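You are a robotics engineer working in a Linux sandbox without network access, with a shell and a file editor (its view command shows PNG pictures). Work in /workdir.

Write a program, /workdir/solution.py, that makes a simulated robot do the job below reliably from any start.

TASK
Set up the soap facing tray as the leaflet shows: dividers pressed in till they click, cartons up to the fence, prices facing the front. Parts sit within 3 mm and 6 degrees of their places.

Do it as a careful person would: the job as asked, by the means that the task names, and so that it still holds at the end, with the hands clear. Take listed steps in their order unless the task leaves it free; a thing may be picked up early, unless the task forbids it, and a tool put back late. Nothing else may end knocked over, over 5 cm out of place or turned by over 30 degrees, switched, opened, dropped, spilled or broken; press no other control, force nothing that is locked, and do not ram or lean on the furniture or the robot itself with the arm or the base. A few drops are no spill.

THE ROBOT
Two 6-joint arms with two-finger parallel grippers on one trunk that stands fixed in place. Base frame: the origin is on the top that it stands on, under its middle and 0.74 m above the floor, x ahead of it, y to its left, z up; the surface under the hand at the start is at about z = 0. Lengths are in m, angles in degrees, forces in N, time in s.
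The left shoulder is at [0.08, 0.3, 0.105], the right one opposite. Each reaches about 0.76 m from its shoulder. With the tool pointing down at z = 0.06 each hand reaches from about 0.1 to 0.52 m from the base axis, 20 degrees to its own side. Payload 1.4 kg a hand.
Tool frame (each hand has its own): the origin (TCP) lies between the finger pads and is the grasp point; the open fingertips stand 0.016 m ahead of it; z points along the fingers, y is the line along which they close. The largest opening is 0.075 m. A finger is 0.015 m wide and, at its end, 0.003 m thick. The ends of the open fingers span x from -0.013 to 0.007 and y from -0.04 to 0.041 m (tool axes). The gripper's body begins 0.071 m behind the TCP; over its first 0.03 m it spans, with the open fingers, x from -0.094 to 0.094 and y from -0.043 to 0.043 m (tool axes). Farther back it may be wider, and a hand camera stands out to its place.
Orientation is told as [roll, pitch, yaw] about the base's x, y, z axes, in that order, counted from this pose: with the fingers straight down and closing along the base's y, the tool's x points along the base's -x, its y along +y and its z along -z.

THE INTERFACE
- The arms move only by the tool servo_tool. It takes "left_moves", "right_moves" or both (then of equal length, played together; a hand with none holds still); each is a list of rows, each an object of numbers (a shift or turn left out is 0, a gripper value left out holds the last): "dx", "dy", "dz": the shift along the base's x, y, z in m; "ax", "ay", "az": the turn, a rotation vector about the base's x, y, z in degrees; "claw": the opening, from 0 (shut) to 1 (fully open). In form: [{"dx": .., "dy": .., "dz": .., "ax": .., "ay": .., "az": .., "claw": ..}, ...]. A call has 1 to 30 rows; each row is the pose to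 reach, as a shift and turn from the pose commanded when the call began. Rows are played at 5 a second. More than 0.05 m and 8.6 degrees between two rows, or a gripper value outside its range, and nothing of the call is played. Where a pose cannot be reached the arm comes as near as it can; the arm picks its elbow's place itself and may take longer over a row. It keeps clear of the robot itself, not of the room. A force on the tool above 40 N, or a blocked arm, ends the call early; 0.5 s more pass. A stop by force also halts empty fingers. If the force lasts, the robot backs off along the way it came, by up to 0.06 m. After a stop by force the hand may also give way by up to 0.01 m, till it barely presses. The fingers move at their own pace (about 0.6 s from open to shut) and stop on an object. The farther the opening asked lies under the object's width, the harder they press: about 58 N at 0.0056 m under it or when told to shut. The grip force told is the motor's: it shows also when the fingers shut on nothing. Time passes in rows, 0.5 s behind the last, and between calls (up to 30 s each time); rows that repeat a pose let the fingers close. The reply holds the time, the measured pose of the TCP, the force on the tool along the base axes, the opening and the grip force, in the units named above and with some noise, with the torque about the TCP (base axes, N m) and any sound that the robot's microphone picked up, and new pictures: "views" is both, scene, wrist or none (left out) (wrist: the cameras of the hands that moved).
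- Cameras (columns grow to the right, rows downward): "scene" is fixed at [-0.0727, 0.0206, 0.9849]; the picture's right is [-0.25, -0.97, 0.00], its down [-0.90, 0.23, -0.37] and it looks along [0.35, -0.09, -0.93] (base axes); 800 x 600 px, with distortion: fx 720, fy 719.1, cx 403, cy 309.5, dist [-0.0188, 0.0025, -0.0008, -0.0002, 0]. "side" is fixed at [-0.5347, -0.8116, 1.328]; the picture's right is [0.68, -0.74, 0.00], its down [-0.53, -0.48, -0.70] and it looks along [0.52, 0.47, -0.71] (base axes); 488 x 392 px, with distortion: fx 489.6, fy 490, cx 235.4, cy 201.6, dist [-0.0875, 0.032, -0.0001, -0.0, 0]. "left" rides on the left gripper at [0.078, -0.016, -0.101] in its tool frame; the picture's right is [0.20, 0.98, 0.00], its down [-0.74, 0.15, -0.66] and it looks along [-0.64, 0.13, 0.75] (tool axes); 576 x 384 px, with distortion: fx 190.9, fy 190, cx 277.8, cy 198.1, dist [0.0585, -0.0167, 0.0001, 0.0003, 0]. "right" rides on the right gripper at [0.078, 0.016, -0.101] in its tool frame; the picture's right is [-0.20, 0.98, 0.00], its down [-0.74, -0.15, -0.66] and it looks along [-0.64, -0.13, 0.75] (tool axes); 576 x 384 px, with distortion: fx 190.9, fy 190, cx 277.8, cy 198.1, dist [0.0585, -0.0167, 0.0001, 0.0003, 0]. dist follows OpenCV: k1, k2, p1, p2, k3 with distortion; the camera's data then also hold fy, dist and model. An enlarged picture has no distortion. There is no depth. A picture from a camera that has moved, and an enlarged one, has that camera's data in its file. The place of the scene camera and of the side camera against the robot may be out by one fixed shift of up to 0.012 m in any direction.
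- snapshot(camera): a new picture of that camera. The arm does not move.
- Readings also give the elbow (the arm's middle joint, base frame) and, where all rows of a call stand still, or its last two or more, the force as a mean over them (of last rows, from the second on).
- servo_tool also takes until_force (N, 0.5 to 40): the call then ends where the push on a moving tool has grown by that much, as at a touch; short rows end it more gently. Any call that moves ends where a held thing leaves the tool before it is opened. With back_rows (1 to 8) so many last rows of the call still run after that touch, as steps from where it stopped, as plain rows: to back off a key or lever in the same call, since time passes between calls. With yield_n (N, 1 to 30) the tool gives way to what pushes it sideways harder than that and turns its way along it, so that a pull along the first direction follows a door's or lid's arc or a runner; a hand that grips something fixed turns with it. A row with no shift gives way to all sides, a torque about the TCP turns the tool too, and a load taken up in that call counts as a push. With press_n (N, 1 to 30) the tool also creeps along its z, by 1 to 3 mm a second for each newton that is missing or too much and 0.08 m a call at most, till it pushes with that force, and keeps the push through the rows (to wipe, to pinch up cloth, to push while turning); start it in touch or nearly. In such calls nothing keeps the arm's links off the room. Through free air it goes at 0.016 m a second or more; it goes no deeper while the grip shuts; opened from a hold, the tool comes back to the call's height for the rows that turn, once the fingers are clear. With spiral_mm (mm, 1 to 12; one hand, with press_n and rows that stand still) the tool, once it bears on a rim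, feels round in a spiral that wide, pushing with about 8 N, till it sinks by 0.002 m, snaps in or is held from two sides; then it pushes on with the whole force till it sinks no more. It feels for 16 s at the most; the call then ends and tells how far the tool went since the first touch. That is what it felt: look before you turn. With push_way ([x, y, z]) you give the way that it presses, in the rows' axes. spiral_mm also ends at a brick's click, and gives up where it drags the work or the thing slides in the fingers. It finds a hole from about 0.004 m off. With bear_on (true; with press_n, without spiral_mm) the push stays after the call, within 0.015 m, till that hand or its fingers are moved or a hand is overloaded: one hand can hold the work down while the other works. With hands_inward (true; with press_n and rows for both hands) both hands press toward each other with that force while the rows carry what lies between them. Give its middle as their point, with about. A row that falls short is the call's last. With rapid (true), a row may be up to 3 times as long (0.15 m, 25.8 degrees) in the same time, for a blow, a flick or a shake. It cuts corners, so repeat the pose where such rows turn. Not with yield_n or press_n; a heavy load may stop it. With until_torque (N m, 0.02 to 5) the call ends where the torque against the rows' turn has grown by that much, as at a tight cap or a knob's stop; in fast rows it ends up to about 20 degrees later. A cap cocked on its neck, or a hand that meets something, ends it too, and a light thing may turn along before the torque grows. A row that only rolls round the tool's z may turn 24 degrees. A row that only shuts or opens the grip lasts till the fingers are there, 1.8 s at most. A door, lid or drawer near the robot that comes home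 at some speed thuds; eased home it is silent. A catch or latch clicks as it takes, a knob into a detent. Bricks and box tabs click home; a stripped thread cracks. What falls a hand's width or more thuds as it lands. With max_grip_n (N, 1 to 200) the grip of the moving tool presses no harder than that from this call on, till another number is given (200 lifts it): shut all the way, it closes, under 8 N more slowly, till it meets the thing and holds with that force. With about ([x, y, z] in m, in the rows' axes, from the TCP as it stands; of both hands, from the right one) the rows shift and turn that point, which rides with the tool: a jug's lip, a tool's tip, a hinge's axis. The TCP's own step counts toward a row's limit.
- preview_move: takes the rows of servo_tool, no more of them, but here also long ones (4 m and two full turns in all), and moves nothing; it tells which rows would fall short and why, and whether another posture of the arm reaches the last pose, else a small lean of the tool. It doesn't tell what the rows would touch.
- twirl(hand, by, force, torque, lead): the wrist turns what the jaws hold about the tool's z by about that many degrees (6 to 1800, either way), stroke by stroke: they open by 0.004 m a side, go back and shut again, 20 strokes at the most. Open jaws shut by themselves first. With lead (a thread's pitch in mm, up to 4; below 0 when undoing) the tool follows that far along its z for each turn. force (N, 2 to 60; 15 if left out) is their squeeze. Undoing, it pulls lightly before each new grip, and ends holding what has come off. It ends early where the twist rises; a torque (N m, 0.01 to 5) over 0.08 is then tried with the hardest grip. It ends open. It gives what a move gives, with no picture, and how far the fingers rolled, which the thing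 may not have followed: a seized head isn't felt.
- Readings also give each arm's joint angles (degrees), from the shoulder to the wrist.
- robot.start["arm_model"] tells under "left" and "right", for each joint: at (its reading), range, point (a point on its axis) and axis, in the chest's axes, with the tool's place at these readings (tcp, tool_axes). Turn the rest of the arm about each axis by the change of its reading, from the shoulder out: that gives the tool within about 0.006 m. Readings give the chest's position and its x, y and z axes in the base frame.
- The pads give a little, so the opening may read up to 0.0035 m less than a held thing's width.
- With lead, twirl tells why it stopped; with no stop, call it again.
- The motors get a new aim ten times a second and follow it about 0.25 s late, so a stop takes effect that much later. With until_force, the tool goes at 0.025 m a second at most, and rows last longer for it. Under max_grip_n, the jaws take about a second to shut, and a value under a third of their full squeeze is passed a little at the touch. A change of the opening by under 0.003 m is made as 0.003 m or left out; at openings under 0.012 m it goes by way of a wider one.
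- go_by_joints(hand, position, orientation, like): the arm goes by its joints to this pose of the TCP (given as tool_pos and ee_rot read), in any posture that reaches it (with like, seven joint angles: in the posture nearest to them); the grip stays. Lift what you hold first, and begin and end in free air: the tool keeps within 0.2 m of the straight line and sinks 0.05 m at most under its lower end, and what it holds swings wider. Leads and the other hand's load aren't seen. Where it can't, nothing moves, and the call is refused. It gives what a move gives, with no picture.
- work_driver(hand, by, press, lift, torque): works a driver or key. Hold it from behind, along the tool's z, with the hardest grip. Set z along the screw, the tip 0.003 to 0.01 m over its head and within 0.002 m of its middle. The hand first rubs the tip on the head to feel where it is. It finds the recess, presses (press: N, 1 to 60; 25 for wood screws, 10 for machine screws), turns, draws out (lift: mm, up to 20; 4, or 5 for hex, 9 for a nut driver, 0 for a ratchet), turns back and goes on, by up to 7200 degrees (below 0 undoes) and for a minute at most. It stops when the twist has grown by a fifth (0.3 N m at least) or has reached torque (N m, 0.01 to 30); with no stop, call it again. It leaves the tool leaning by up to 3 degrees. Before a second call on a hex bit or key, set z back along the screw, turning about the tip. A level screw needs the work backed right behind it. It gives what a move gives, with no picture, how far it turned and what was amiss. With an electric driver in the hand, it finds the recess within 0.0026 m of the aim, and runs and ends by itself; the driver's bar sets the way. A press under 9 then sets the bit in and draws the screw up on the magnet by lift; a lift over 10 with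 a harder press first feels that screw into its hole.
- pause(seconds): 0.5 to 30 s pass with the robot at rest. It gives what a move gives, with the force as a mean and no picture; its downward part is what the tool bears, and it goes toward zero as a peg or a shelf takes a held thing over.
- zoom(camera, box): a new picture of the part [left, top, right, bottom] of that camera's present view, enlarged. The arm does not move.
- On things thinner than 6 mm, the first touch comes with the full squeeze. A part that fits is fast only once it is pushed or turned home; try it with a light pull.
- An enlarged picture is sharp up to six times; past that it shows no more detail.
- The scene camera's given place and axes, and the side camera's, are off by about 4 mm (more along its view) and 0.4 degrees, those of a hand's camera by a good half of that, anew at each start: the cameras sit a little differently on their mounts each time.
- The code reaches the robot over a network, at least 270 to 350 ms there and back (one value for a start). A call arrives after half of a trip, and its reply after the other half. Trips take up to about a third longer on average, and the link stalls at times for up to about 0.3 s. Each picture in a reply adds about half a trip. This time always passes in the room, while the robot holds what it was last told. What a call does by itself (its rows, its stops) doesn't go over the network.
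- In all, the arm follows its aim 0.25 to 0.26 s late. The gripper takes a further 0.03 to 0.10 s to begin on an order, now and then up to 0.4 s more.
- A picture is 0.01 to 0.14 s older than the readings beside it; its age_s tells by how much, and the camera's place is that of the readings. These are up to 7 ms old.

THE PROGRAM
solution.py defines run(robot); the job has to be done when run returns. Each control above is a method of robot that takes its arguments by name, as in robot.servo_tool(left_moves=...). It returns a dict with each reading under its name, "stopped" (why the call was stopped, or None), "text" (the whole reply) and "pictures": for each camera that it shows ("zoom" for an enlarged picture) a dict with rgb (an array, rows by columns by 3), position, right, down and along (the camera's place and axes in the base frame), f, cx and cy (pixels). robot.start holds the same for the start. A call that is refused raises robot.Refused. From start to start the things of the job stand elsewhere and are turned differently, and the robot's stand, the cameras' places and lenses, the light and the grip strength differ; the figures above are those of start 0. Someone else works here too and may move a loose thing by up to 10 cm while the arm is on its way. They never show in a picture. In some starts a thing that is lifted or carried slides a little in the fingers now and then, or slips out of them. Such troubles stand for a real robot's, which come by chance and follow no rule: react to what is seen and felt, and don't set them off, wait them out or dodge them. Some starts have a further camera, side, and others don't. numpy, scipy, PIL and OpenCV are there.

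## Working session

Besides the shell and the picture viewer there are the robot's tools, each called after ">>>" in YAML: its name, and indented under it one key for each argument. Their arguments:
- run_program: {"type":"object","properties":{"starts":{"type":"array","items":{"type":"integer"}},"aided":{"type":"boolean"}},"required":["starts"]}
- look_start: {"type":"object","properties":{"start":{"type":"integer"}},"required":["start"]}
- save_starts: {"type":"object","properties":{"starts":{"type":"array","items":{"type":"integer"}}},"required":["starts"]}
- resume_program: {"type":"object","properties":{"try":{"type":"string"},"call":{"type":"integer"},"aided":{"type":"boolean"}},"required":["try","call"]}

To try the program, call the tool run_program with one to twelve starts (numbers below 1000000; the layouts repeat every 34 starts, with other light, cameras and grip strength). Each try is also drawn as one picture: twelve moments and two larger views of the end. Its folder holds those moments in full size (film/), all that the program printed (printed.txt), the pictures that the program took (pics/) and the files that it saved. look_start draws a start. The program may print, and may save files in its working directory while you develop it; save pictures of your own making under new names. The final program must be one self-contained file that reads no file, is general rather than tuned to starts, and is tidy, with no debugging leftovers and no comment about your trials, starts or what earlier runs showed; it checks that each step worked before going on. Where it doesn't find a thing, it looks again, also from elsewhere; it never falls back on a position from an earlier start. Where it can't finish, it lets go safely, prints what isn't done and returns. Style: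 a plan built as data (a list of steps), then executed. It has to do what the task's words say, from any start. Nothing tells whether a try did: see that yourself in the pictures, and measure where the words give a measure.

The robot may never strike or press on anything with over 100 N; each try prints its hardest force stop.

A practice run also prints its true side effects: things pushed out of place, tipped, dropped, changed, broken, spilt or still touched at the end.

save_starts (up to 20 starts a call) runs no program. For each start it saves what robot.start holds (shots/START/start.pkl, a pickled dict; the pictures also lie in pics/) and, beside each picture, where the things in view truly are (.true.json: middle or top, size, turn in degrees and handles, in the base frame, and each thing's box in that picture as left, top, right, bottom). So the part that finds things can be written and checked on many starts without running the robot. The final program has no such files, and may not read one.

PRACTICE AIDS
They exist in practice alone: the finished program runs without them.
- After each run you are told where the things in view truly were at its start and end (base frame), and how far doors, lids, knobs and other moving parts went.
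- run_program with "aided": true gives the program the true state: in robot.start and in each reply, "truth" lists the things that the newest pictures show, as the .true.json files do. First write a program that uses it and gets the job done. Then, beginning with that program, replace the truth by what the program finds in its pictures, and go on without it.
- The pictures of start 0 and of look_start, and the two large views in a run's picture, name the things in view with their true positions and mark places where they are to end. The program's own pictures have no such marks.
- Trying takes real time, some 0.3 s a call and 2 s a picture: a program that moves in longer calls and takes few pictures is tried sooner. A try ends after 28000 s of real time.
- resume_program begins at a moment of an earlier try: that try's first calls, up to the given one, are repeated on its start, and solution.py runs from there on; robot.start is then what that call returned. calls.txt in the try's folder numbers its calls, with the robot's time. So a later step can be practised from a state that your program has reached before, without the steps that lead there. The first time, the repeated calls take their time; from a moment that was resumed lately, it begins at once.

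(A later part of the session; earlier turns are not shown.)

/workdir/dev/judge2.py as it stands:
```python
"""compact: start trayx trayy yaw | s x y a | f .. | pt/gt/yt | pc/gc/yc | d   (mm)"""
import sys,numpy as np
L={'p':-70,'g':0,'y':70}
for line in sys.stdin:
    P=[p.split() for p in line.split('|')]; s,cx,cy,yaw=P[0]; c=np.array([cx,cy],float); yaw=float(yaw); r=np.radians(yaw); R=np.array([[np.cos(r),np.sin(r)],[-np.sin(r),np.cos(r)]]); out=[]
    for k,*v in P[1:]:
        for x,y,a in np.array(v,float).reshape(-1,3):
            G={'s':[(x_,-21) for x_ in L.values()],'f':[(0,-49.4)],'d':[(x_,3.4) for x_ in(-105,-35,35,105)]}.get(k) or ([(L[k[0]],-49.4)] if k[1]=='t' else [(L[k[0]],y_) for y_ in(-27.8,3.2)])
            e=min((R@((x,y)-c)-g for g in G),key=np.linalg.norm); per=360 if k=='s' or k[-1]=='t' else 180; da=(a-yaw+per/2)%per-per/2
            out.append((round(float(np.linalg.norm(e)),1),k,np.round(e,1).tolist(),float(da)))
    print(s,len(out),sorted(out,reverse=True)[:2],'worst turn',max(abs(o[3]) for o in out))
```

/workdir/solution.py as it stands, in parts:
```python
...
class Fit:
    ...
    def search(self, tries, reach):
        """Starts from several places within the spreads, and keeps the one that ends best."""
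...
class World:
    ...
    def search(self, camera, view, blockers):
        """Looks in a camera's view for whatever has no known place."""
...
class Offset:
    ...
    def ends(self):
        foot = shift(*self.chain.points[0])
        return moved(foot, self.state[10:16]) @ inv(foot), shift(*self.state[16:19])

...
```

View /tmp/ends.png

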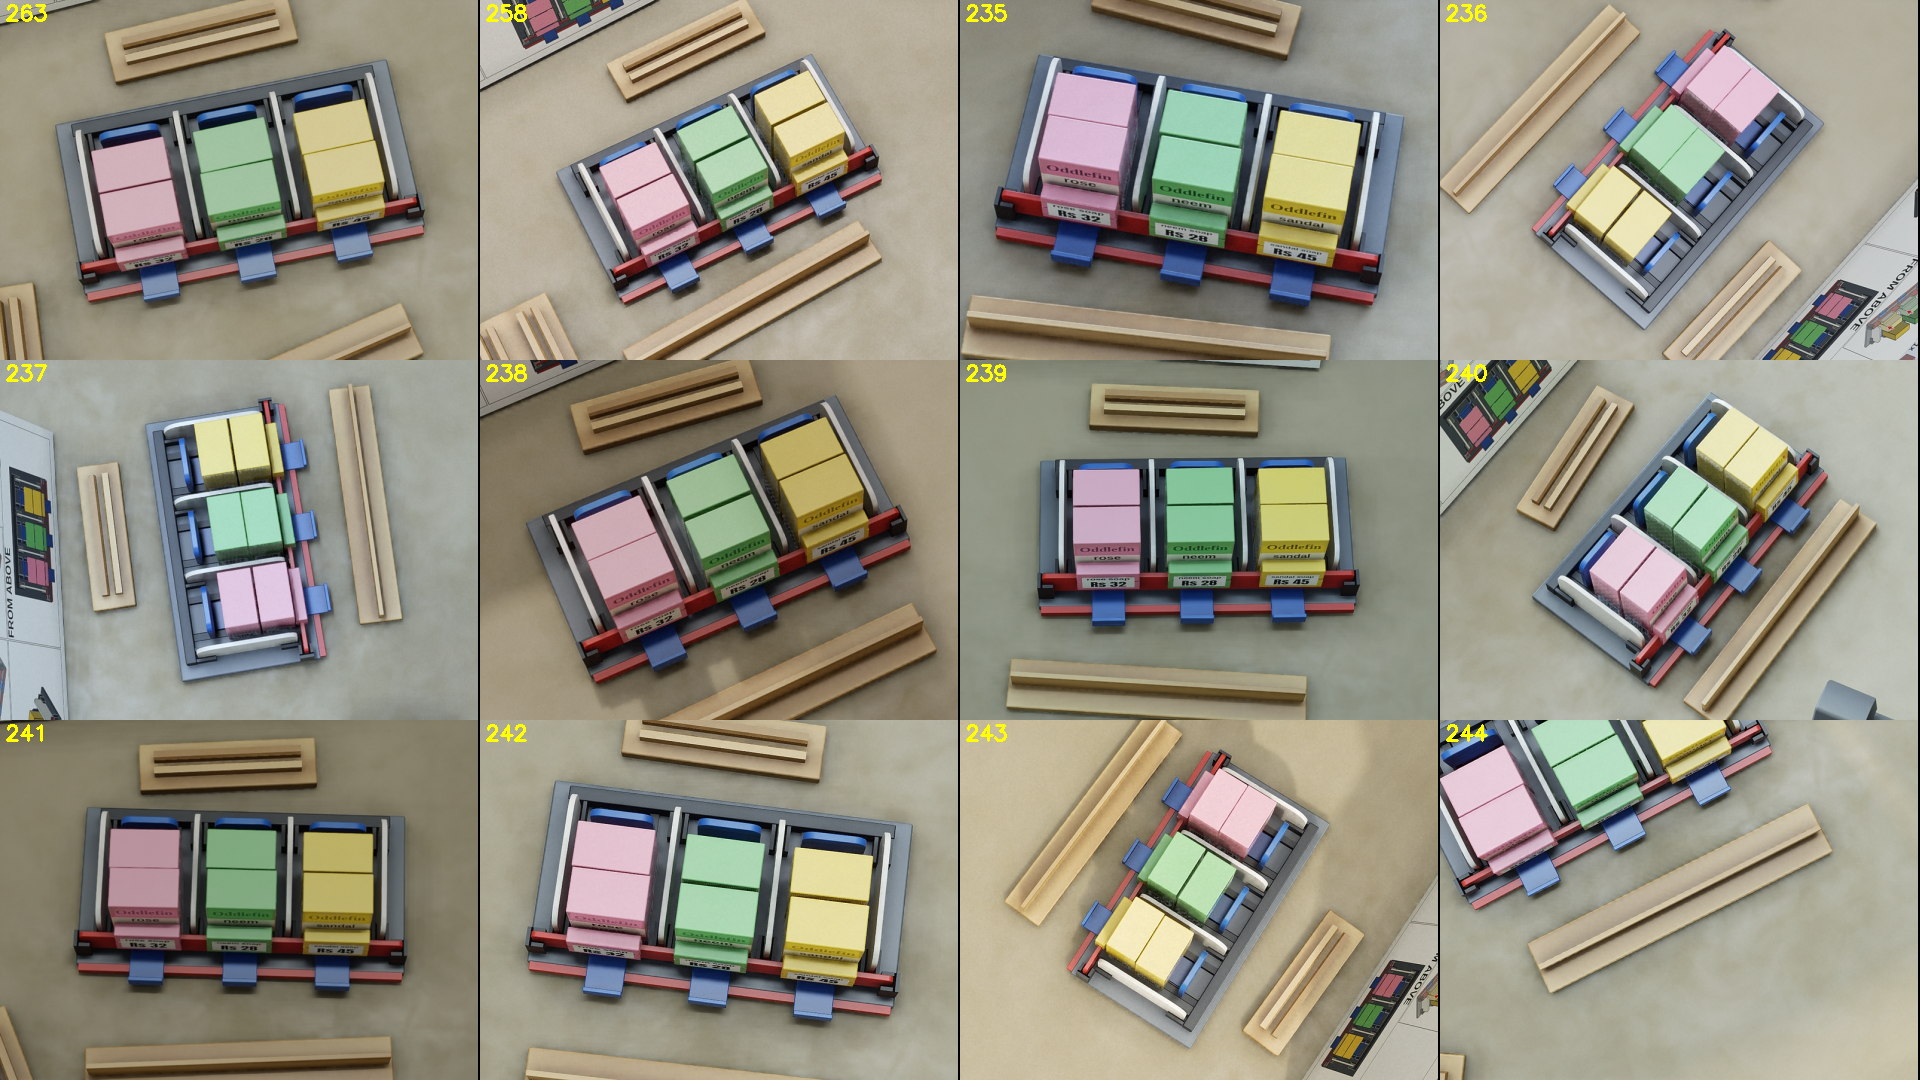

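View /workdir/runs/040_start244/film.png

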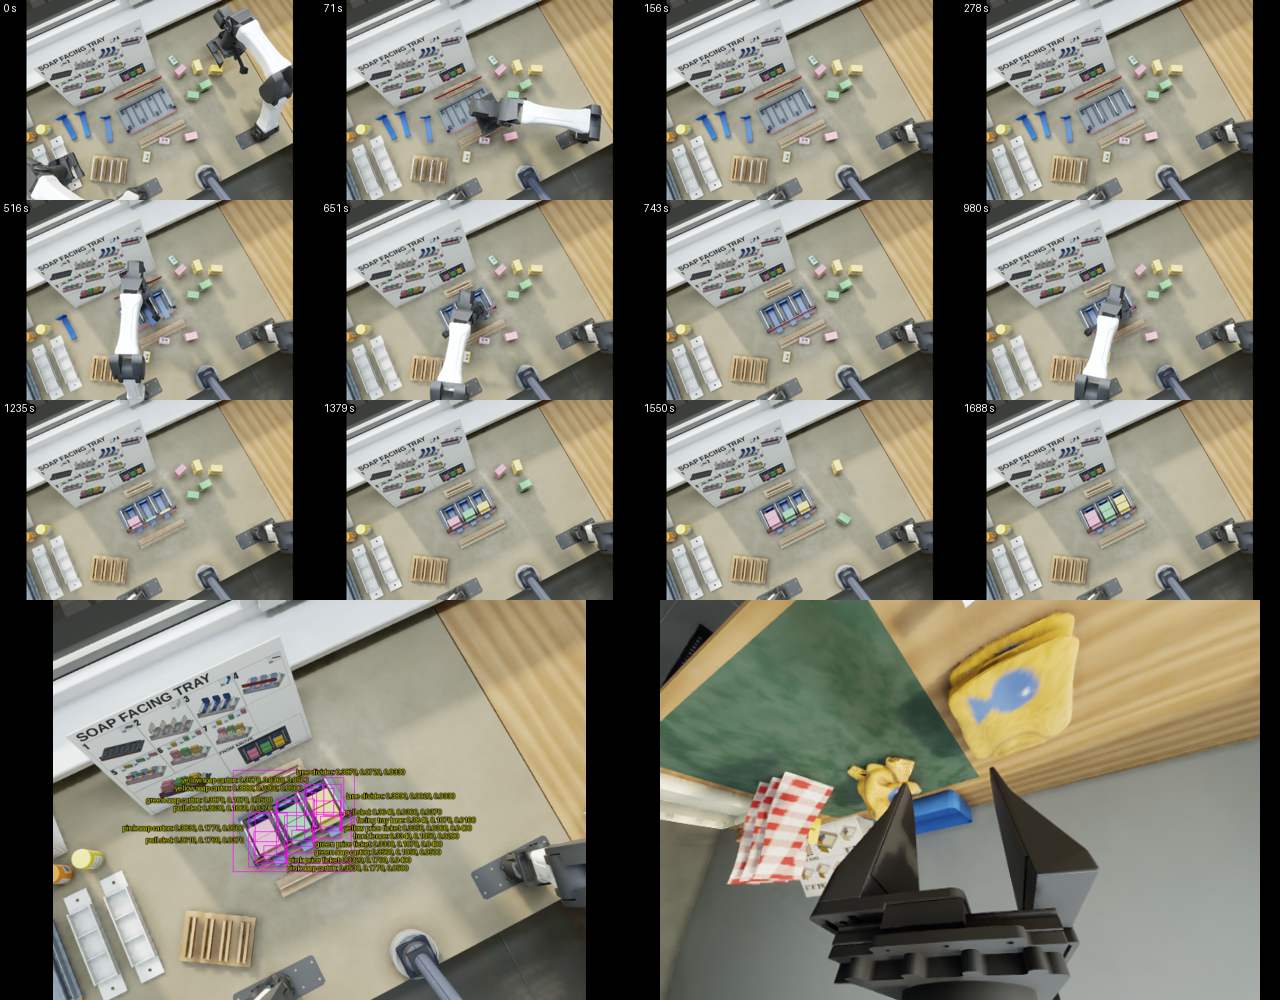

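>>> run_program:
  starts: [245,246,247,248,249,250,251,252,253,254,255,256]

```text
start 245: the program ran to its end; ended at 2450 s after 1286 calls; force stops 0; side effects: none; picture: runs/041_start245/film.png
truly, at the start (base frame, m): facing tray base middle [0.372, -0.204, 0.016], turned 83.0 degrees; pull sled middle [0.425, 0.155, 0.027], turned 102.0 degrees; pull sled middle [0.434, 0.056, 0.027], turned -83.0 degrees; pull sled middle [0.41, -0.028, 0.027], turned -97.0 degrees; front fence middle [0.494, -0.187, 0.023], turned -90.0 degrees; pink price ticket middle [0.292, -0.354, 0.005], turned 11.0 degrees; pink soap carton middle [0.161, -0.345, 0.036], turned -105.0 degrees; pink soap carton middle [0.429, -0.388, 0.036], turned -91.0 degrees; green price ticket middle [0.232, -0.065, 0.005], turned 160.0 degrees; green soap carton middle [0.334, -0.495, 0.036], turned -88.0 degrees; green soap carton middle [0.356, -0.407, 0.036], turned -97.0 degrees; yellow price ticket middle [0.165, -0.173, 0.005], turned 168.0 degrees; yellow soap carton middle [0.169, -0.472, 0.036], turned -70.0 degrees; yellow soap carton middle [0.513, -0.379, 0.036], turned -102.0 degrees; lane divider middle [0.213, 0.112, 0.033], turned -89.0 degrees; lane divider middle [0.213, 0.072, 0.033], turned -89.0 degrees
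truly, at the end (base frame, m): facing tray base middle [0.372, -0.204, 0.016], turned 83.0 degrees; pull sled middle [0.391, -0.206, 0.037], turned 83.0 degrees; pull sled middle [0.4, -0.137, 0.037], turned 83.0 degrees; pull sled middle [0.385, -0.276, 0.037], turned 83.0 degrees; front fence middle [0.421, -0.209, 0.028], turned -97.0 degrees; pink price ticket middle [0.413, -0.28, 0.04], turned 84.0 degrees; pink soap carton middle [0.36, -0.273, 0.05], turned 84.0 degrees; pink soap carton middle [0.393, -0.277, 0.05], turned -96.0 degrees; green price ticket middle [0.421, -0.21, 0.04], turned 83.0 degrees; green soap carton middle [0.368, -0.204, 0.05], turned -96.0 degrees; green soap carton middle [0.398, -0.207, 0.05], turned -96.0 degrees; yellow price ticket middle [0.429, -0.14, 0.04], turned 84.0 degrees; yellow soap carton middle [0.408, -0.138, 0.05], turned -96.0 degrees; yellow soap carton middle [0.377, -0.135, 0.05], turned -97.0 degrees; lane divider middle [0.382, -0.099, 0.033], turned -97.0 degrees; lane divider middle [0.373, -0.169, 0.033], turned -97.0 degrees
At the sled: the right camera does not show the sled as expected.
At the green ticket: the green ticket sticks in its guides.
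At the green ticket: the green ticket sticks in its guides.
At the green ticket: the green ticket sticks in its guides.

start 246: the program ran to its end; ended at 1528 s after 784 calls; force stops 0; side effects: none; picture: runs/041_start246/film.png
truly, at the start (base frame, m): facing tray base middle [0.398, 0.082, 0.016], turned -89.0 degrees; pull sled middle [0.533, 0.465, 0.027], turned 98.0 degrees; pull sled middle [0.418, 0.375, 0.027], turned -117.0 degrees; pull sled middle [0.453, 0.285, 0.027], turned -93.0 degrees; front fence middle [0.505, 0.073, 0.023], turned -90.0 degrees; pink price ticket middle [0.263, -0.046, 0.005], turned 8.0 degrees; pink soap carton middle [0.292, -0.112, 0.036], turned -43.0 degrees; pink soap carton middle [0.472, -0.118, 0.036], turned -118.0 degrees; green price ticket middle [0.155, 0.136, 0.005], turned 140.0 degrees; green soap carton middle [0.365, -0.226, 0.036], turned -118.0 degrees; green soap carton middle [0.372, -0.098, 0.036], turned 73.0 degrees; yellow price ticket middle [0.237, -0.159, 0.005], turned -88.0 degrees; yellow soap carton middle [0.294, -0.222, 0.036], turned -122.0 degrees; yellow soap carton middle [0.508, -0.235, 0.036], turned -83.0 degrees; lane divider middle [0.263, 0.422, 0.033], turned -121.0 degrees; lane divider middle [0.242, 0.388, 0.033], turned -121.0 degrees
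truly, at the end (base frame, m): facing tray base middle [0.398, 0.082, 0.016], turned -89.0 degrees; pull sled middle [0.376, 0.152, 0.037], turned -88.0 degrees; pull sled middle [0.378, 0.082, 0.037], turned -89.0 degrees; pull sled middle [0.38, 0.012, 0.037], turned -88.0 degrees; front fence middle [0.348, 0.08, 0.028], turned -89.0 degrees; pink price ticket middle [0.346, 0.15, 0.04], turned -89.0 degrees; pink soap carton middle [0.368, 0.152, 0.05], turned -88.0 degrees; pink soap carton middle [0.398, 0.153, 0.05], turned -89.0 degrees; green price ticket middle [0.348, 0.08, 0.04], turned -89.0 degrees; green soap carton middle [0.4, 0.083, 0.05], turned -88.0 degrees; green soap carton middle [0.369, 0.081, 0.05], turned 92.0 degrees; yellow price ticket middle [0.349, 0.011, 0.04], turned -89.0 degrees; yellow soap carton middle [0.402, 0.011, 0.05], turned -88.0 degrees; yellow soap carton middle [0.372, 0.011, 0.05], turned -88.0 degrees; lane divider middle [0.403, -0.023, 0.033], turned -88.0 degrees; lane divider middle [0.401, 0.047, 0.033], turned -88.0 degrees

start 247: the program ran to its end; ended at 1498 s after 815 calls; force stops 0; side effects: none; picture: runs/041_start247/film.png
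truly, at the start (base frame, m): facing tray base middle [0.389, -0.015, 0.016], turned -95.0 degrees; pull sled middle [0.476, 0.358, 0.027], turned -96.0 degrees; pull sled middle [0.403, 0.269, 0.027], turned -103.0 degrees; pull sled middle [0.432, 0.181, 0.027], turned -91.0 degrees; front fence middle [0.505, -0.01, 0.023], turned -90.0 degrees; pink price ticket middle [0.145, -0.04, 0.005], turned 56.0 degrees; pink soap carton middle [0.224, -0.211, 0.036], turned -96.0 degrees; pink soap carton middle [0.565, -0.139, 0.036], turned -87.0 degrees; green price ticket middle [0.183, 0.005, 0.005], turned -178.0 degrees; green soap carton middle [0.38, -0.304, 0.036], turned -83.0 degrees; green soap carton middle [0.391, -0.198, 0.036], turned -78.0 degrees; yellow price ticket middle [0.258, 0.104, 0.005], turned 170.0 degrees; yellow soap carton middle [0.289, -0.219, 0.036], turned -102.0 degrees; yellow soap carton middle [0.589, -0.274, 0.036], turned 71.0 degrees; lane divider middle [0.242, 0.323, 0.033], turned -83.0 degrees; lane divider middle [0.247, 0.284, 0.033], turned -83.0 degrees
truly, at the end (base frame, m): facing tray base middle [0.389, -0.015, 0.016], turned -95.0 degrees; pull sled middle [0.375, 0.057, 0.037], turned -95.0 degrees; pull sled middle [0.361, -0.082, 0.037], turned -95.0 degrees; pull sled middle [0.368, -0.013, 0.037], turned -95.0 degrees; front fence middle [0.339, -0.011, 0.028], turned -95.0 degrees; pink price ticket middle [0.344, 0.059, 0.04], turned -95.0 degrees; pink soap carton middle [0.366, 0.056, 0.05], turned -97.0 degrees; pink soap carton middle [0.397, 0.055, 0.05], turned -95.0 degrees; green price ticket middle [0.339, -0.01, 0.04], turned -95.0 degrees; green soap carton middle [0.36, -0.012, 0.05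], turned -93.0 degrees; green soap carton middle [0.391, -0.015, 0.05], turned -95.0 degrees; yellow price ticket middle [0.333, -0.081, 0.04], turned -94.0 degrees; yellow soap carton middle [0.354, -0.083, 0.05], turned -95.0 degrees; yellow soap carton middle [0.385, -0.085, 0.05], turned 85.0 degrees; lane divider middle [0.4, 0.089, 0.033], turned -95.0 degrees; lane divider middle [0.394, 0.02, 0.033], turned -95.0 degrees

start 248: the program ran to its end; ended at 1447 s after 795 calls; force stops 0; side effects: none; picture: runs/041_start248/film.png
truly, at the start (base frame, m): facing tray base middle [0.378, -0.028, 0.016], turned -90.0 degrees; pull sled middle [0.504, 0.358, 0.027], turned 174.0 degrees; pull sled middle [0.467, 0.243, 0.027], turned -87.0 degrees; pull sled middle [0.448, 0.164, 0.027], turned -84.0 degrees; front fence middle [0.496, -0.024, 0.023], turned -85.0 degrees; pink price ticket middle [0.237, -0.267, 0.005], turned 90.0 degrees; pink soap carton middle [0.23, -0.176, 0.036], turned 88.0 degrees; pink soap carton middle [0.456, -0.231, 0.036], turned -91.0 degrees; green price ticket middle [0.175, 0.204, 0.005], turned 165.0 degrees; green soap carton middle [0.377, -0.311, 0.036], turned -99.0 degrees; green soap carton middle [0.322, -0.203, 0.036], turned -69.0 degrees; yellow price ticket middle [0.385, 0.233, 0.005], turned -89.0 degrees; yellow soap carton middle [0.293, -0.319, 0.036], turned -66.0 degrees; yellow soap carton middle [0.481, -0.327, 0.036], turned -116.0 degrees; lane divider middle [0.289, 0.32, 0.033], turned -92.0 degrees; lane divider middle [0.288, 0.28, 0.033], turned -92.0 degrees
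truly, at the end (base frame, m): facing tray base middle [0.378, -0.028, 0.016], turned -90.0 degrees; pull sled middle [0.358, 0.043, 0.037], turned -90.0 degrees; pull sled middle [0.356, -0.097, 0.037], turned -90.0 degrees; pull sled middle [0.358, -0.027, 0.037], turned -90.0 degrees; front fence middle [0.328, -0.027, 0.028], turned -90.0 degrees; pink price ticket middle [0.328, 0.042, 0.04], turned -90.0 degrees; pink soap carton middle [0.35, 0.043, 0.05], turned 90.0 degrees; pink soap carton middle [0.381, 0.043, 0.05], turned -90.0 degrees; green price ticket middle [0.328, -0.027, 0.04], turned -90.0 degrees; green soap carton middle [0.349, -0.027, 0.05], turned -90.0 degrees; green soap carton middle [0.379, -0.027, 0.05], turned -91.0 degrees; yellow price ticket middle [0.327, -0.097, 0.04], turned -90.0 degrees; yellow soap carton middle [0.348, -0.098, 0.05], turned -90.0 degrees; yellow soap carton middle [0.381, -0.098, 0.05], turned -91.0 degrees; lane divider middle [0.381, 0.077, 0.033], turned -90.0 degrees; lane divider middle [0.38, 0.007, 0.033], turned -90.0 degrees

start 249: the program ran to its end; ended at 2024 s after 1105 calls; force stops 0; side effects: none; picture: runs/041_start249/film.png
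truly, at the start (base frame, m): facing tray base middle [0.396, 0.108, 0.016], turned -92.0 degrees; pull sled middle [0.473, 0.431, 0.027], turned -80.0 degrees; pull sled middle [0.461, 0.351, 0.027], turned -104.0 degrees; pull sled middle [0.454, 0.28, 0.027], turned -90.0 degrees; front fence middle [0.511, 0.108, 0.023], turned -88.0 degrees; pink price ticket middle [0.203, 0.323, 0.005], turned -93.0 degrees; pink soap carton middle [0.289, -0.089, 0.036], turned -97.0 degrees; pink soap carton middle [0.494, -0.114, 0.036], turned -88.0 degrees; green price ticket middle [0.33, -0.257, 0.005], turned -54.0 degrees; green soap carton middle [0.393, -0.213, 0.036], turned 156.0 degrees; green soap carton middle [0.424, -0.112, 0.036], turned -92.0 degrees; yellow price ticket middle [0.18, 0.022, 0.005], turned -95.0 degrees; yellow soap carton middle [0.21, -0.206, 0.036], turned -66.0 degrees; yellow soap carton middle [0.353, -0.115, 0.036], turned -91.0 degrees; lane divider middle [0.309, 0.419, 0.033], turned -93.0 degrees; lane divider middle [0.307, 0.379, 0.033], turned -93.0 degrees
truly, at the end (base frame, m): facing tray base middle [0.396, 0.108, 0.016], turned -92.0 degrees; pull sled middle [0.378, 0.179, 0.037], turned -92.0 degrees; pull sled middle [0.375, 0.109, 0.037], turned -92.0 degrees; pull sled middle [0.372, 0.039, 0.037], turned -92.0 degrees; front fence middle [0.346, 0.11, 0.028], turned -92.0 degrees; pink price ticket middle [0.348, 0.18, 0.04], turned -92.0 degrees; pink soap carton middle [0.371, 0.178, 0.05], turned -92.0 degrees; pink soap carton middle [0.401, 0.177, 0.05], turned 88.0 degrees; green price ticket middle [0.346, 0.109, 0.04], turned -91.0 degrees; green soap carton middle [0.367, 0.109, 0.05], turned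 -91.0 degrees; green soap carton middle [0.398, 0.108, 0.05], turned -90.0 degrees; yellow price ticket middle [0.344, 0.041, 0.04], turned -92.0 degrees; yellow soap carton middle [0.398, 0.037, 0.05], turned 89.0 degrees; yellow soap carton middle [0.366, 0.039, 0.05], turned -92.0 degrees; lane divider middle [0.402, 0.213, 0.033], turned -91.0 degrees; lane divider middle [0.4, 0.143, 0.033], turned -91.0 degrees
At the sled: the left camera does not show the sled as expected.
At the sled: the sled does not lie as it seemed to.
At the pink ticket: the left fingers did not close on the pink ticket.
At the pink ticket: the pink ticket sticks in its guides.
At the pink ticket: the left camera does not show the pink ticket as expected.
At the pink ticket: the pink ticket does not go between its guides.

start 250: the program ran to its end; ended at 1500 s after 795 calls; force stops 0; side effects: none; picture: runs/041_start250/film.png
truly, at the start (base frame, m): facing tray base middle [0.386, 0.009, 0.016], turned -94.0 degrees; pull sled middle [0.544, 0.38, 0.027], turned 81.0 degrees; pull sled middle [0.445, 0.285, 0.027], turned -112.0 degrees; pull sled middle [0.425, 0.195, 0.027], turned -89.0 degrees; front fence middle [0.509, 0.01, 0.023], turned -95.0 degrees; pink price ticket middle [0.205, -0.247, 0.005], turned -7.0 degrees; pink soap carton middle [0.289, -0.218, 0.036], turned -116.0 degrees; pink soap carton middle [0.495, -0.224, 0.036], turned -92.0 degrees; green price ticket middle [0.281, -0.153, 0.005], turned -115.0 degrees; green soap carton middle [0.411, -0.345, 0.036], turned -96.0 degrees; green soap carton middle [0.404, -0.21, 0.036], turned -93.0 degrees; yellow price ticket middle [0.174, -0.081, 0.005], turned -169.0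 degrees; yellow soap carton middle [0.29, -0.344, 0.036], turned -74.0 degrees; yellow soap carton middle [0.579, -0.272, 0.036], turned -87.0 degrees; lane divider middle [0.215, 0.271, 0.033], turned -90.0 degrees; lane divider middle [0.215, 0.231, 0.033], turned -90.0 degrees
truly, at the end (base frame, m): facing tray base middle [0.386, 0.009, 0.016], turned -94.0 degrees; pull sled middle [0.37, 0.08, 0.037], turned -93.0 degrees; pull sled middle [0.364, 0.01, 0.037], turned -94.0 degrees; pull sled middle [0.361, -0.06, 0.037], turned -94.0 degrees; front fence middle [0.337, 0.011, 0.028], turned -94.0 degrees; pink price ticket middle [0.341, 0.082, 0.04], turned -94.0 degrees; pink soap carton middle [0.363, 0.08, 0.05], turned -92.0 degrees; pink soap carton middle [0.395, 0.078, 0.05], turned 86.0 degrees; green price ticket middle [0.337, 0.011, 0.04], turned -93.0 degrees; green soap carton middle [0.358, 0.011, 0.05], turned -93.0 degrees; green soap carton middle [0.389, 0.01, 0.05], turned -93.0 degrees; yellow price ticket middle [0.332, -0.058, 0.04], turned -94.0 degrees; yellow soap carton middle [0.353, -0.059, 0.05], turned -93.0 degrees; yellow soap carton middle [0.386, -0.061, 0.05], turned -94.0 degrees; lane divider middle [0.396, 0.113, 0.033], turned -94.0 degrees; lane divider middle [0.391, 0.043, 0.033], turned -93.0 degrees

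start 251: the program ran to its end; ended at 1727 s after 906 calls; force stops 0; side effects: none; picture: runs/041_start251/film.png
truly, at the start (base frame, m): facing tray base middle [0.387, -0.028, 0.016], turned -91.0 degrees; pull sled middle [0.477, 0.323, 0.027], turned -101.0 degrees; pull sled middle [0.468, 0.25, 0.027], turned -86.0 degrees; pull sled middle [0.392, 0.141, 0.027], turned -89.0 degrees; front fence middle [0.506, 0.005, 0.023], turned -91.0 degrees; pink price ticket middle [0.164, 0.018, 0.005], turned -42.0 degrees; pink soap carton middle [0.283, -0.215, 0.036], turned 172.0 degrees; pink soap carton middle [0.485, -0.231, 0.036], turned -88.0 degrees; green price ticket middle [0.244, -0.095, 0.011], turned -116.0 degrees; green soap carton middle [0.397, -0.311, 0.036], turned 154.0 degrees; green soap carton middle [0.401, -0.236, 0.036], turned -76.0 degrees; yellow price ticket middle [0.221, -0.151, 0.005], turned -64.0 degrees; yellow soap carton middle [0.24, -0.316, 0.036], turned -67.0 degrees; yellow soap carton middle [0.578, -0.248, 0.036], turned -71.0 degrees; lane divider middle [0.197, 0.321, 0.033], turned -83.0 degrees; lane divider middle [0.201, 0.281, 0.033], turned -83.0 degrees
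truly, at the end (base frame, m): facing tray base middle [0.387, -0.028, 0.016], turned -91.0 degrees; pull sled middle [0.367, 0.043, 0.037], turned -91.0 degrees; pull sled middle [0.365, -0.028, 0.037], turned -91.0 degrees; pull sled middle [0.365, -0.097, 0.037], turned -91.0 degrees; front fence middle [0.338, -0.027, 0.028], turned -91.0 degrees; pink price ticket middle [0.339, 0.043, 0.04], turned -91.0 degrees; pink soap carton middle [0.359, 0.042, 0.05], turned -91.0 degrees; pink soap carton middle [0.392, 0.042, 0.05], turned -89.0 degrees; green price ticket middle [0.338, -0.028, 0.04], turned -91.0 degrees; green soap carton middle [0.391, -0.028, 0.05], turned 90.0 degrees; green soap carton middle [0.36, -0.027, 0.05], turned -92.0 degrees; yellow price ticket middle [0.337, -0.097, 0.04], turned -91.0 degrees; yellow soap carton middle [0.357, -0.097, 0.05], turned -92.0 degrees; yellow soap carton middle [0.389, -0.098, 0.05], turned -91.0 degrees; lane divider middle [0.391, 0.077, 0.033], turned -91.0 degrees; lane divider middle [0.39, 0.007, 0.033], turned -91.0 degrees
At the divider: the left arm was stopped: the pose is out of its reach.
At the sled: the left fingers did not close on the sled.
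At the sled: the sled does not lie as it seemed to.
At the green ticket: the green ticket lies another way than it seemed to.

start 252: the program ran to its end; ended at 1667 s after 858 calls; force stops 0; side effects: none; picture: runs/041_start252/film.png
truly, at the start (base frame, m): facing tray base middle [0.392, 0.016, 0.016], turned -92.0 degrees; pull sled middle [0.378, 0.346, 0.027], turned 76.0 degrees; pull sled middle [0.41, 0.259, 0.027], turned -89.0 degrees; pull sled middle [0.455, 0.198, 0.027], turned 90.0 degrees; front fence middle [0.505, -0.01, 0.023], turned -90.0 degrees; pink price ticket middle [0.265, -0.285, 0.005], turned -87.0 degrees; pink soap carton middle [0.175, -0.143, 0.036], turned -69.0 degrees; pink soap carton middle [0.448, -0.17, 0.036], turned -116.0 degrees; green price ticket middle [0.544, -0.172, 0.005], turned 95.0 degrees; green soap carton middle [0.397, -0.336, 0.036], turned -101.0 degrees; green soap carton middle [0.36, -0.207, 0.036], turned -109.0 degrees; yellow price ticket middle [0.272, -0.117, 0.005], turned -116.0 degrees; yellow soap carton middle [0.318, -0.322, 0.036], turned -115.0 degrees; yellow soap carton middle [0.471, -0.317, 0.036], turned -65.0 degrees; lane divider middle [0.205, 0.292, 0.033], turned -86.0 degrees; lane divider middle [0.208, 0.252, 0.033], turned -86.0 degrees
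truly, at the end (base frame, m): facing tray base middle [0.392, 0.016, 0.016], turned -92.0 degrees; pull sled middle [0.37, 0.017, 0.037], turned -92.0 degrees; pull sled middle [0.367, -0.053, 0.037], turned -92.0 degrees; pull sled middle [0.373, 0.087, 0.037], turned -92.0 degrees; front fence middle [0.343, 0.018, 0.028], turned -92.0 degrees; pink price ticket middle [0.346, 0.089, 0.04], turned -92.0 degrees; pink soap carton middle [0.367, 0.086, 0.05], turned -92.0 degrees; pink soap carton middle [0.398, 0.086, 0.05], turned 88.0 degrees; green price ticket middle [0.342, 0.019, 0.04], turned -92.0 degrees; green soap carton middle [0.363, 0.019, 0.05], turned -93.0 degrees; green soap carton middle [0.394, 0.017, 0.05], turned -92.0 degrees; yellow price ticket middle [0.34, -0.051, 0.04], turned -92.0 degrees; yellow soap carton middle [0.361, -0.052, 0.05], turned -92.0 degrees; yellow soap carton middle [0.392, -0.053, 0.05], turned -92.0 degrees; lane divider middle [0.398, 0.121, 0.033], turned -92.0 degrees; lane divider middle [0.396, 0.051, 0.033], turned -92.0 degrees
At the sled: the left camera does not show the sled as expected.

start 253: the program ran to its end; ended at 1526 s after 808 calls; force stops 0; side effects: none; picture: runs/041_start253/film.png
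truly, at the start (base frame, m): facing tray base middle [0.378, -0.001, 0.016], turned -91.0 degrees; pull sled middle [0.371, 0.356, 0.027], turned -106.0 degrees; pull sled middle [0.445, 0.258, 0.027], turned -102.0 degrees; pull sled middle [0.389, 0.179, 0.027], turned -89.0 degrees; front fence middle [0.49, 0.007, 0.023], turned -89.0 degrees; pink price ticket middle [0.176, -0.087, 0.005], turned 150.0 degrees; pink soap carton middle [0.195, -0.199, 0.036], turned -119.0 degrees; pink soap carton middle [0.457, -0.178, 0.036], turned -114.0 degrees; green price ticket middle [0.234, 0.08, 0.006], turned 89.0 degrees; green soap carton middle [0.399, -0.306, 0.036], turned -62.0 degrees; green soap carton middle [0.357, -0.181, 0.036], turned -73.0 degrees; yellow price ticket middle [0.264, 0.154, 0.005], turned -7.0 degrees; yellow soap carton middle [0.286, -0.296, 0.036], turned -115.0 degrees; yellow soap carton middle [0.572, -0.222, 0.036], turned 100.0 degrees; lane divider middle [0.224, 0.334, 0.033], turned -86.0 degrees; lane divider middle [0.227, 0.294, 0.033], turned -86.0 degrees
truly, at the end (base frame, m): facing tray base middle [0.378, -0.001, 0.016], turned -91.0 degrees; pull sled middle [0.358, 0.07, 0.037], turned -91.0 degrees; pull sled middle [0.358, 0.0, 0.037], turned -91.0 degrees; pull sled middle [0.356, -0.07, 0.037], turned -91.0 degrees; front fence middle [0.329, 0.0, 0.028], turned -91.0 degrees; pink price ticket middle [0.33, 0.071, 0.04], turned -91.0 degrees; pink soap carton middle [0.383, 0.07, 0.05], turned -91.0 degrees; pink soap carton middle [0.35, 0.069, 0.05], turned -91.0 degrees; green price ticket middle [0.329, -0.001, 0.04], turned -90.0 degrees; green soap carton middle [0.381, -0.002, 0.05], turned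 -90.0 degrees; green soap carton middle [0.349, 0.0, 0.05], turned -90.0 degrees; yellow price ticket middle [0.327, -0.071, 0.04], turned -91.0 degrees; yellow soap carton middle [0.35, -0.071, 0.05], turned -91.0 degrees; yellow soap carton middle [0.381, -0.071, 0.05], turned 90.0 degrees; lane divider middle [0.382, 0.104, 0.033], turned -91.0 degrees; lane divider middle [0.381, 0.034, 0.033], turned -91.0 degrees

start 254: the program ran to its end; ended at 1330 s after 703 calls; force stops 0; side effects: none; picture: runs/041_start254/film.png
truly, at the start (base frame, m): facing tray base middle [0.365, 0.083, 0.016], turned -88.0 degrees; pull sled middle [0.449, 0.42, 0.027], turned 96.0 degrees; pull sled middle [0.168, 0.34, 0.027], turned 15.0 degrees; pull sled middle [0.438, 0.299, 0.027], turned -108.0 degrees; front fence middle [0.485, 0.052, 0.023], turned -99.0 degrees; pink price ticket middle [0.195, 0.15, 0.005], turned 15.0 degrees; pink soap carton middle [0.318, -0.11, 0.036], turned -93.0 degrees; pink soap carton middle [0.433, -0.09, 0.036], turned -87.0 degrees; green price ticket middle [0.194, -0.152, 0.005], turned 98.0 degrees; green soap carton middle [0.342, -0.237, 0.036], turned -72.0 degrees; green soap carton middle [0.382, -0.15, 0.036], turned -96.0 degrees; yellow price ticket middle [0.161, 0.014, 0.005], turned 20.0 degrees; yellow soap carton middle [0.249, -0.183, 0.036], turned -95.0 degrees; yellow soap carton middle [0.533, -0.126, 0.036], turned -126.0 degrees; lane divider middle [0.287, 0.416, 0.033], turned -93.0 degrees; lane divider middle [0.285, 0.376, 0.033], turned -93.0 degrees
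truly, at the end (base frame, m): facing tray base middle [0.365, 0.083, 0.016], turned -88.0 degrees; pull sled middle [0.344, 0.083, 0.037], turned -88.0 degrees; pull sled middle [0.341, 0.152, 0.037], turned -88.0 degrees; pull sled middle [0.347, 0.012, 0.037], turned -88.0 degrees; front fence middle [0.316, 0.081, 0.028], turned -88.0 degrees; pink price ticket middle [0.313, 0.153, 0.04], turned -88.0 degrees; pink soap carton middle [0.334, 0.151, 0.05], turned -88.0 degrees; pink soap carton middle [0.366, 0.153, 0.05], turned -88.0 degrees; green price ticket middle [0.315, 0.081, 0.04], turned -88.0 degrees; green soap carton middle [0.367, 0.083, 0.05], turned -88.0 degrees; green soap carton middle [0.336, 0.082, 0.05], turned -88.0 degrees; yellow price ticket middle [0.318, 0.01, 0.04], turned -88.0 degrees; yellow soap carton middle [0.339, 0.012, 0.05], turned -89.0 degrees; yellow soap carton middle [0.37, 0.012, 0.05], turned -88.0 degrees; lane divider middle [0.364, 0.188, 0.033], turned -88.0 degrees; lane divider middle [0.366, 0.118, 0.033], turned -88.0 degrees
At the fence: the fence sticks in its guides.

start 255: the program ran to its end; ended at 1624 s after 892 calls; force stops 0; side effects: none; picture: runs/041_start255/film.png
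truly, at the start (base frame, m): facing tray base middle [0.365, 0.014, 0.016], turned -93.0 degrees; pull sled middle [0.144, 0.235, 0.027], turned 177.0 degrees; pull sled middle [0.445, 0.311, 0.027], turned 160.0 degrees; pull sled middle [0.464, 0.195, 0.027], turned -77.0 degrees; front fence middle [0.479, -0.024, 0.023], turned -95.0 degrees; pink price ticket middle [0.157, 0.108, 0.005], turned 44.0 degrees; pink soap carton middle [0.232, -0.243, 0.036], turned -103.0 degrees; pink soap carton middle [0.497, -0.189, 0.036], turned -62.0 degrees; green price ticket middle [0.213, -0.048, 0.005], turned -83.0 degrees; green soap carton middle [0.402, -0.299, 0.036], turned -122.0 degrees; green soap carton middle [0.412, -0.165, 0.036], turned -48.0 degrees; yellow price ticket middle [0.274, -0.181, 0.005], turned 171.0 degrees; yellow soap carton middle [0.279, -0.362, 0.036], turned 131.0 degrees; yellow soap carton middle [0.515, -0.323, 0.036], turned -88.0 degrees; lane divider middle [0.291, 0.329, 0.033], turned -88.0 degrees; lane divider middle [0.293, 0.289, 0.033], turned -88.0 degrees
truly, at the end (base frame, m): facing tray base middle [0.365, 0.014, 0.016], turned -93.0 degrees; pull sled middle [0.347, 0.085, 0.037], turned -93.0 degrees; pull sled middle [0.345, 0.015, 0.037], turned -93.0 degrees; pull sled middle [0.339, -0.055, 0.037], turned -92.0 degrees; front fence middle [0.315, 0.017, 0.028], turned -93.0 degrees; pink price ticket middle [0.318, 0.087, 0.04], turned -93.0 degrees; pink soap carton middle [0.339, 0.085, 0.05], turned -93.0 degrees; pink soap carton middle [0.371, 0.084, 0.05], turned -92.0 degrees; green price ticket middle [0.315, 0.016, 0.04], turned -93.0 degrees; green soap carton middle [0.368, 0.015, 0.05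], turned -92.0 degrees; green soap carton middle [0.337, 0.016, 0.05], turned -93.0 degrees; yellow price ticket middle [0.311, -0.054, 0.04], turned -93.0 degrees; yellow soap carton middle [0.365, -0.057, 0.05], turned 88.0 degrees; yellow soap carton middle [0.334, -0.055, 0.05], turned -93.0 degrees; lane divider middle [0.366, -0.021, 0.033], turned -93.0 degrees; lane divider middle [0.369, 0.049, 0.033], turned -93.0 degrees
At the green ticket: the left camera does not show the green ticket as expected.

start 256: the program ran to its end; ended at 1545 s after 784 calls; force stops 0; side effects: none; picture: runs/041_start256/film.png
truly, at the start (base frame, m): facing tray base middle [0.37, -0.006, 0.016], turned -90.0 degrees; pull sled middle [0.476, 0.342, 0.027], turned -96.0 degrees; pull sled middle [0.457, 0.252, 0.027], turned -88.0 degrees; pull sled middle [0.455, 0.176, 0.027], turned -93.0 degrees; front fence middle [0.506, 0.015, 0.023], turned -85.0 degrees; pink price ticket middle [0.227, -0.326, 0.005], turned 69.0 degrees; pink soap carton middle [0.19, -0.139, 0.036], turned -70.0 degrees; pink soap carton middle [0.442, -0.222, 0.036], turned -81.0 degrees; green price ticket middle [0.191, 0.141, 0.005], turned -39.0 degrees; green soap carton middle [0.306, -0.214, 0.036], turned -110.0 degrees; green soap carton middle [0.383, -0.25, 0.036], turned -81.0 degrees; yellow price ticket middle [0.198, 0.275, 0.005], turned -167.0 degrees; yellow soap carton middle [0.168, -0.253, 0.036], turned -59.0 degrees; yellow soap carton middle [0.57, -0.265, 0.036], turned 43.0 degrees; lane divider middle [0.298, 0.333, 0.033], turned -89.0 degrees; lane divider middle [0.299, 0.293, 0.033], turned -89.0 degrees
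truly, at the end (base frame, m): facing tray base middle [0.37, -0.006, 0.016], turned -90.0 degrees; pull sled middle [0.35, 0.064, 0.037], turned -89.0 degrees; pull sled middle [0.349, -0.076, 0.037], turned -90.0 degrees; pull sled middle [0.347, -0.006, 0.037], turned -89.0 degrees; front fence middle [0.32, -0.006, 0.028], turned -90.0 degrees; pink price ticket middle [0.319, 0.063, 0.04], turned -90.0 degrees; pink soap carton middle [0.341, 0.064, 0.05], turned -90.0 degrees; pink soap carton middle [0.372, 0.064, 0.05], turned 91.0 degrees; green price ticket middle [0.319, -0.007, 0.04], turned -90.0 degrees; green soap carton middle [0.372, -0.006, 0.05], turned -90.0 degrees; green soap carton middle [0.341, -0.007, 0.05], turned -90.0 degrees; yellow price ticket middle [0.32, -0.077, 0.04], turned -90.0 degrees; yellow soap carton middle [0.374, -0.076, 0.05], turned 90.0 degrees; yellow soap carton middle [0.341, -0.076, 0.05], turned 90.0 degrees; lane divider middle [0.372, 0.099, 0.033], turned -90.0 degrees; lane divider middle [0.372, 0.029, 0.033], turned -90.0 degrees
At the sled: the left camera does not show the sled as expected.
At the pink carton: the right hand cannot come over its goal.
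```

```bash
cd /workdir && python dev/judge2.py <<'E'
245 372 -204 83|s 391 -206 83 400 -137 83 385 -276 83|f 421 -209 -97|pt 413 -280 84|pc 360 -273 84 393 -277 -96|gt 421 -210 83|gc 368 -204 -96 398 -207 -96|yt 429 -140 84|yc 408 -138 -96 377 -135 -97|d 382 -99 -97 373 -169 -97
246 398 82 -89|s 376 152 -88 378 82 -89 380 12 -88|f 348 80 -89|pt 346 150 -89|pc 368 152 -88 398 153 -89|gt 348 80 -89|gc 400 83 -88 369 81 92|yt 349 11 -89|yc 402 11 -88 372 11 -88|d 403 -23 -88 401 47 -88
247 389 -15 -95|s 375 57 -95 361 -82 -95 368 -13 -95|f 339 -11 -95|pt 344 59 -95|pc 366 56 -97 397 55 -95|gt 339 -10 -95|gc 360 -12 -93 391 -15 -95|yt 333 -81 -94|yc 354 -83 -95 385 -85 85|d 400 89 -95 394 20 -95
248 378 -28 -90|s 358 43 -90 356 -97 -90 358 -27 -90|f 328 -27 -90|pt 328 42 -90|pc 350 43 90 381 43 -90|gt 328 -27 -90|gc 349 -27 -90 379 -27 -91|yt 327 -97 -90|yc 348 -98 -90 381 -98 -91|d 381 77 -90 380 7 -90
249 396 108 -92|s 378 179 -92 375 109 -92 372 39 -92|f 346 110 -92|pt 348 180 -92|pc 371 178 -92 401 177 88|gt 346 109 -91|gc 367 109 -91 398 108 -90|yt 344 41 -92|yc 398 37 89 366 39 -92|d 402 213 -91 400 143 -91
250 386 9 -94|s 370 80 -93 364 10 -94 361 -60 -94|f 337 11 -94|pt 341 82 -94|pc 363 80 -92 395 78 86|gt 337 11 -93|gc 358 11 -93 389 10 -93|yt 332 -58 -94|yc 353 -59 -93 386 -61 -94|d 396 113 -94 391 43 -93
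251 387 -28 -91|s 367 43 -91 365 -28 -91 365 -97 -91|f 338 -27 -91|pt 339 43 -91|pc 359 42 -91 392 42 -89|gt 338 -28 -91|gc 391 -28 90 360 -27 -92|yt 337 -97 -91|yc 357 -97 -92 389 -98 -91|d 391 77 -91 390 7 -91
252 392 16 -92|s 370 17 -92 367 -53 -92 373 87 -92|f 343 18 -92|pt 346 89 -92|pc 367 86 -92 398 86 88|gt 342 19 -92|gc 363 19 -93 394 17 -92|yt 340 -51 -92|yc 361 -52 -92 392 -53 -92|d 398 121 -92 396 51 -92
253 378 -1 -91|s 358 70 -91 358 0 -91 356 -70 -91|f 329 0 -91|pt 330 71 -91|pc 383 70 -91 350 69 -91|gt 329 -1 -90|gc 381 -2 -90 349 0 -90|yt 327 -71 -91|yc 350 -71 -91 381 -71 90|d 382 104 -91 381 34 -91
254 365 83 -88|s 344 83 -88 341 152 -88 347 12 -88|f 316 81 -88|pt 313 153 -88|pc 334 151 -88 366 153 -88|gt 315 81 -88|gc 367 83 -88 336 82 -88|yt 318 10 -88|yc 339 12 -89 370 12 -88|d 364 188 -88 366 118 -88
255 365 14 -93|s 347 85 -93 345 15 -93 339 -55 -92|f 315 17 -93|pt 318 87 -93|pc 339 85 -93 371 84 -92|gt 315 16 -93|gc 368 15 -92 337 16 -93|yt 311 -54 -93|yc 365 -57 88 334 -55 -93|d 366 -21 -93 369 49 -93
256 370 -6 -90|s 350 64 -89 349 -76 -90 347 -6 -89|f 320 -6 -90|pt 319 63 -90|pc 341 64 -90 372 64 91|gt 319 -7 -90|gc 372 -6 -90 341 -7 -90|yt 320 -77 -90|yc 374 -76 90 341 -76 90|d 372 99 -90 372 29 -90
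E
cat > /tmp/ends.py <<'E'
import glob,re,cv2,json,numpy as np
T=[]
for s in range(245,257):
    F=sorted(glob.glob(f'runs/041_start{s}/pics/*_zoom.png'),key=lambda p:int(re.search(r'/(\d+)_zoom',p)[1]))[-3:]
    def score(f):
        h=cv2.cvtColor(cv2.imread(f),cv2.COLOR_BGR2HSV); return ((h[...,0]>100)&(h[...,0]<120)&(h[...,1]>120)).sum()
    f=max(F[-2:],key=score)
    im=cv2.imread(f); h,w=im.shape[:2]; k=min(480/w,360/h); im=cv2.resize(im,None,fx=k,fy=k,interpolation=cv2.INTER_AREA)
    t=np.zeros((360,480,3),np.uint8); t[:im.shape[0],:im.shape[1]]=im; cv2.putText(t,str(s),(5,20),0,0.7,(0,255,255),2); T.append(t)
cv2.imwrite('/tmp/ends.png',np.vstack([np.hstack(T[i:i+4]) for i in (0,4,8)]))
E
python /tmp/ends.py; cmp solution.py dev/solution_040.py && cmp solution.py runs/041_start256/solution.py && echo same; cat runs/04[01]_*/printed.txt | grep -ciE "slip|not done|giving up|fell|drop"
```

```text
245 15 [(1.9, 's', [0.3, 1.9], 0.0), (1.9, 'pc', [0.1, -1.9], 1.0)] worst turn 1.0
246 15 [(2.2, 'pc', [-1.0, -2.0], 0.0), (1.8, 's', [-0.3, 1.8], 1.0)] worst turn 1.0
247 15 [(1.9, 'pt', [0.2, -1.9], 0.0), (1.8, 'pc', [1.3, -1.3], -2.0)] worst turn 2.0
248 15 [(2.4, 'gc', [-1.0, -2.2], -1.0), (2.2, 'yc', [0.0, -2.2], 0.0)] worst turn 1.0
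249 15 [(1.6, 'yc', [0.9, 1.3], 1.0), (1.2, 'yt', [-1.2, -0.2], 0.0)] worst turn 2.0
250 15 [(1.7, 'yc', [-0.2, 1.7], 0.0), (1.5, 'gt', [1.4, 0.4], 1.0)] worst turn 2.0
251 15 [(1.5, 'pc', [0.5, -1.4], 0.0), (1.2, 'd', [-0.1, -1.2], 0.0)] worst turn 2.0
252 15 [(2.4, 'gc', [-2.0, -1.3], -1.0), (1.6, 's', [-0.2, -1.6], 0.0)] worst turn 1.0
253 15 [(1.5, 'pc', [0.5, -1.4], 0.0), (1.3, 'gc', [-0.5, -1.2], 1.0)] worst turn 1.0
254 15 [(1.8, 'pt', [-1.8, -0.1], 0.0), (1.3, 'yt', [1.3, -0.1], 0.0)] worst turn 1.0
255 15 [(1.9, 'pc', [0.5, -1.9], 0.0), (1.4, 's', [0.3, -1.4], 1.0)] worst turn 1.0
256 15 [(2.0, 's', [-0.0, -2.0], 1.0), (1.9, 'pt', [1.0, -1.6], 0.0)] worst turn 1.0
same
0
```

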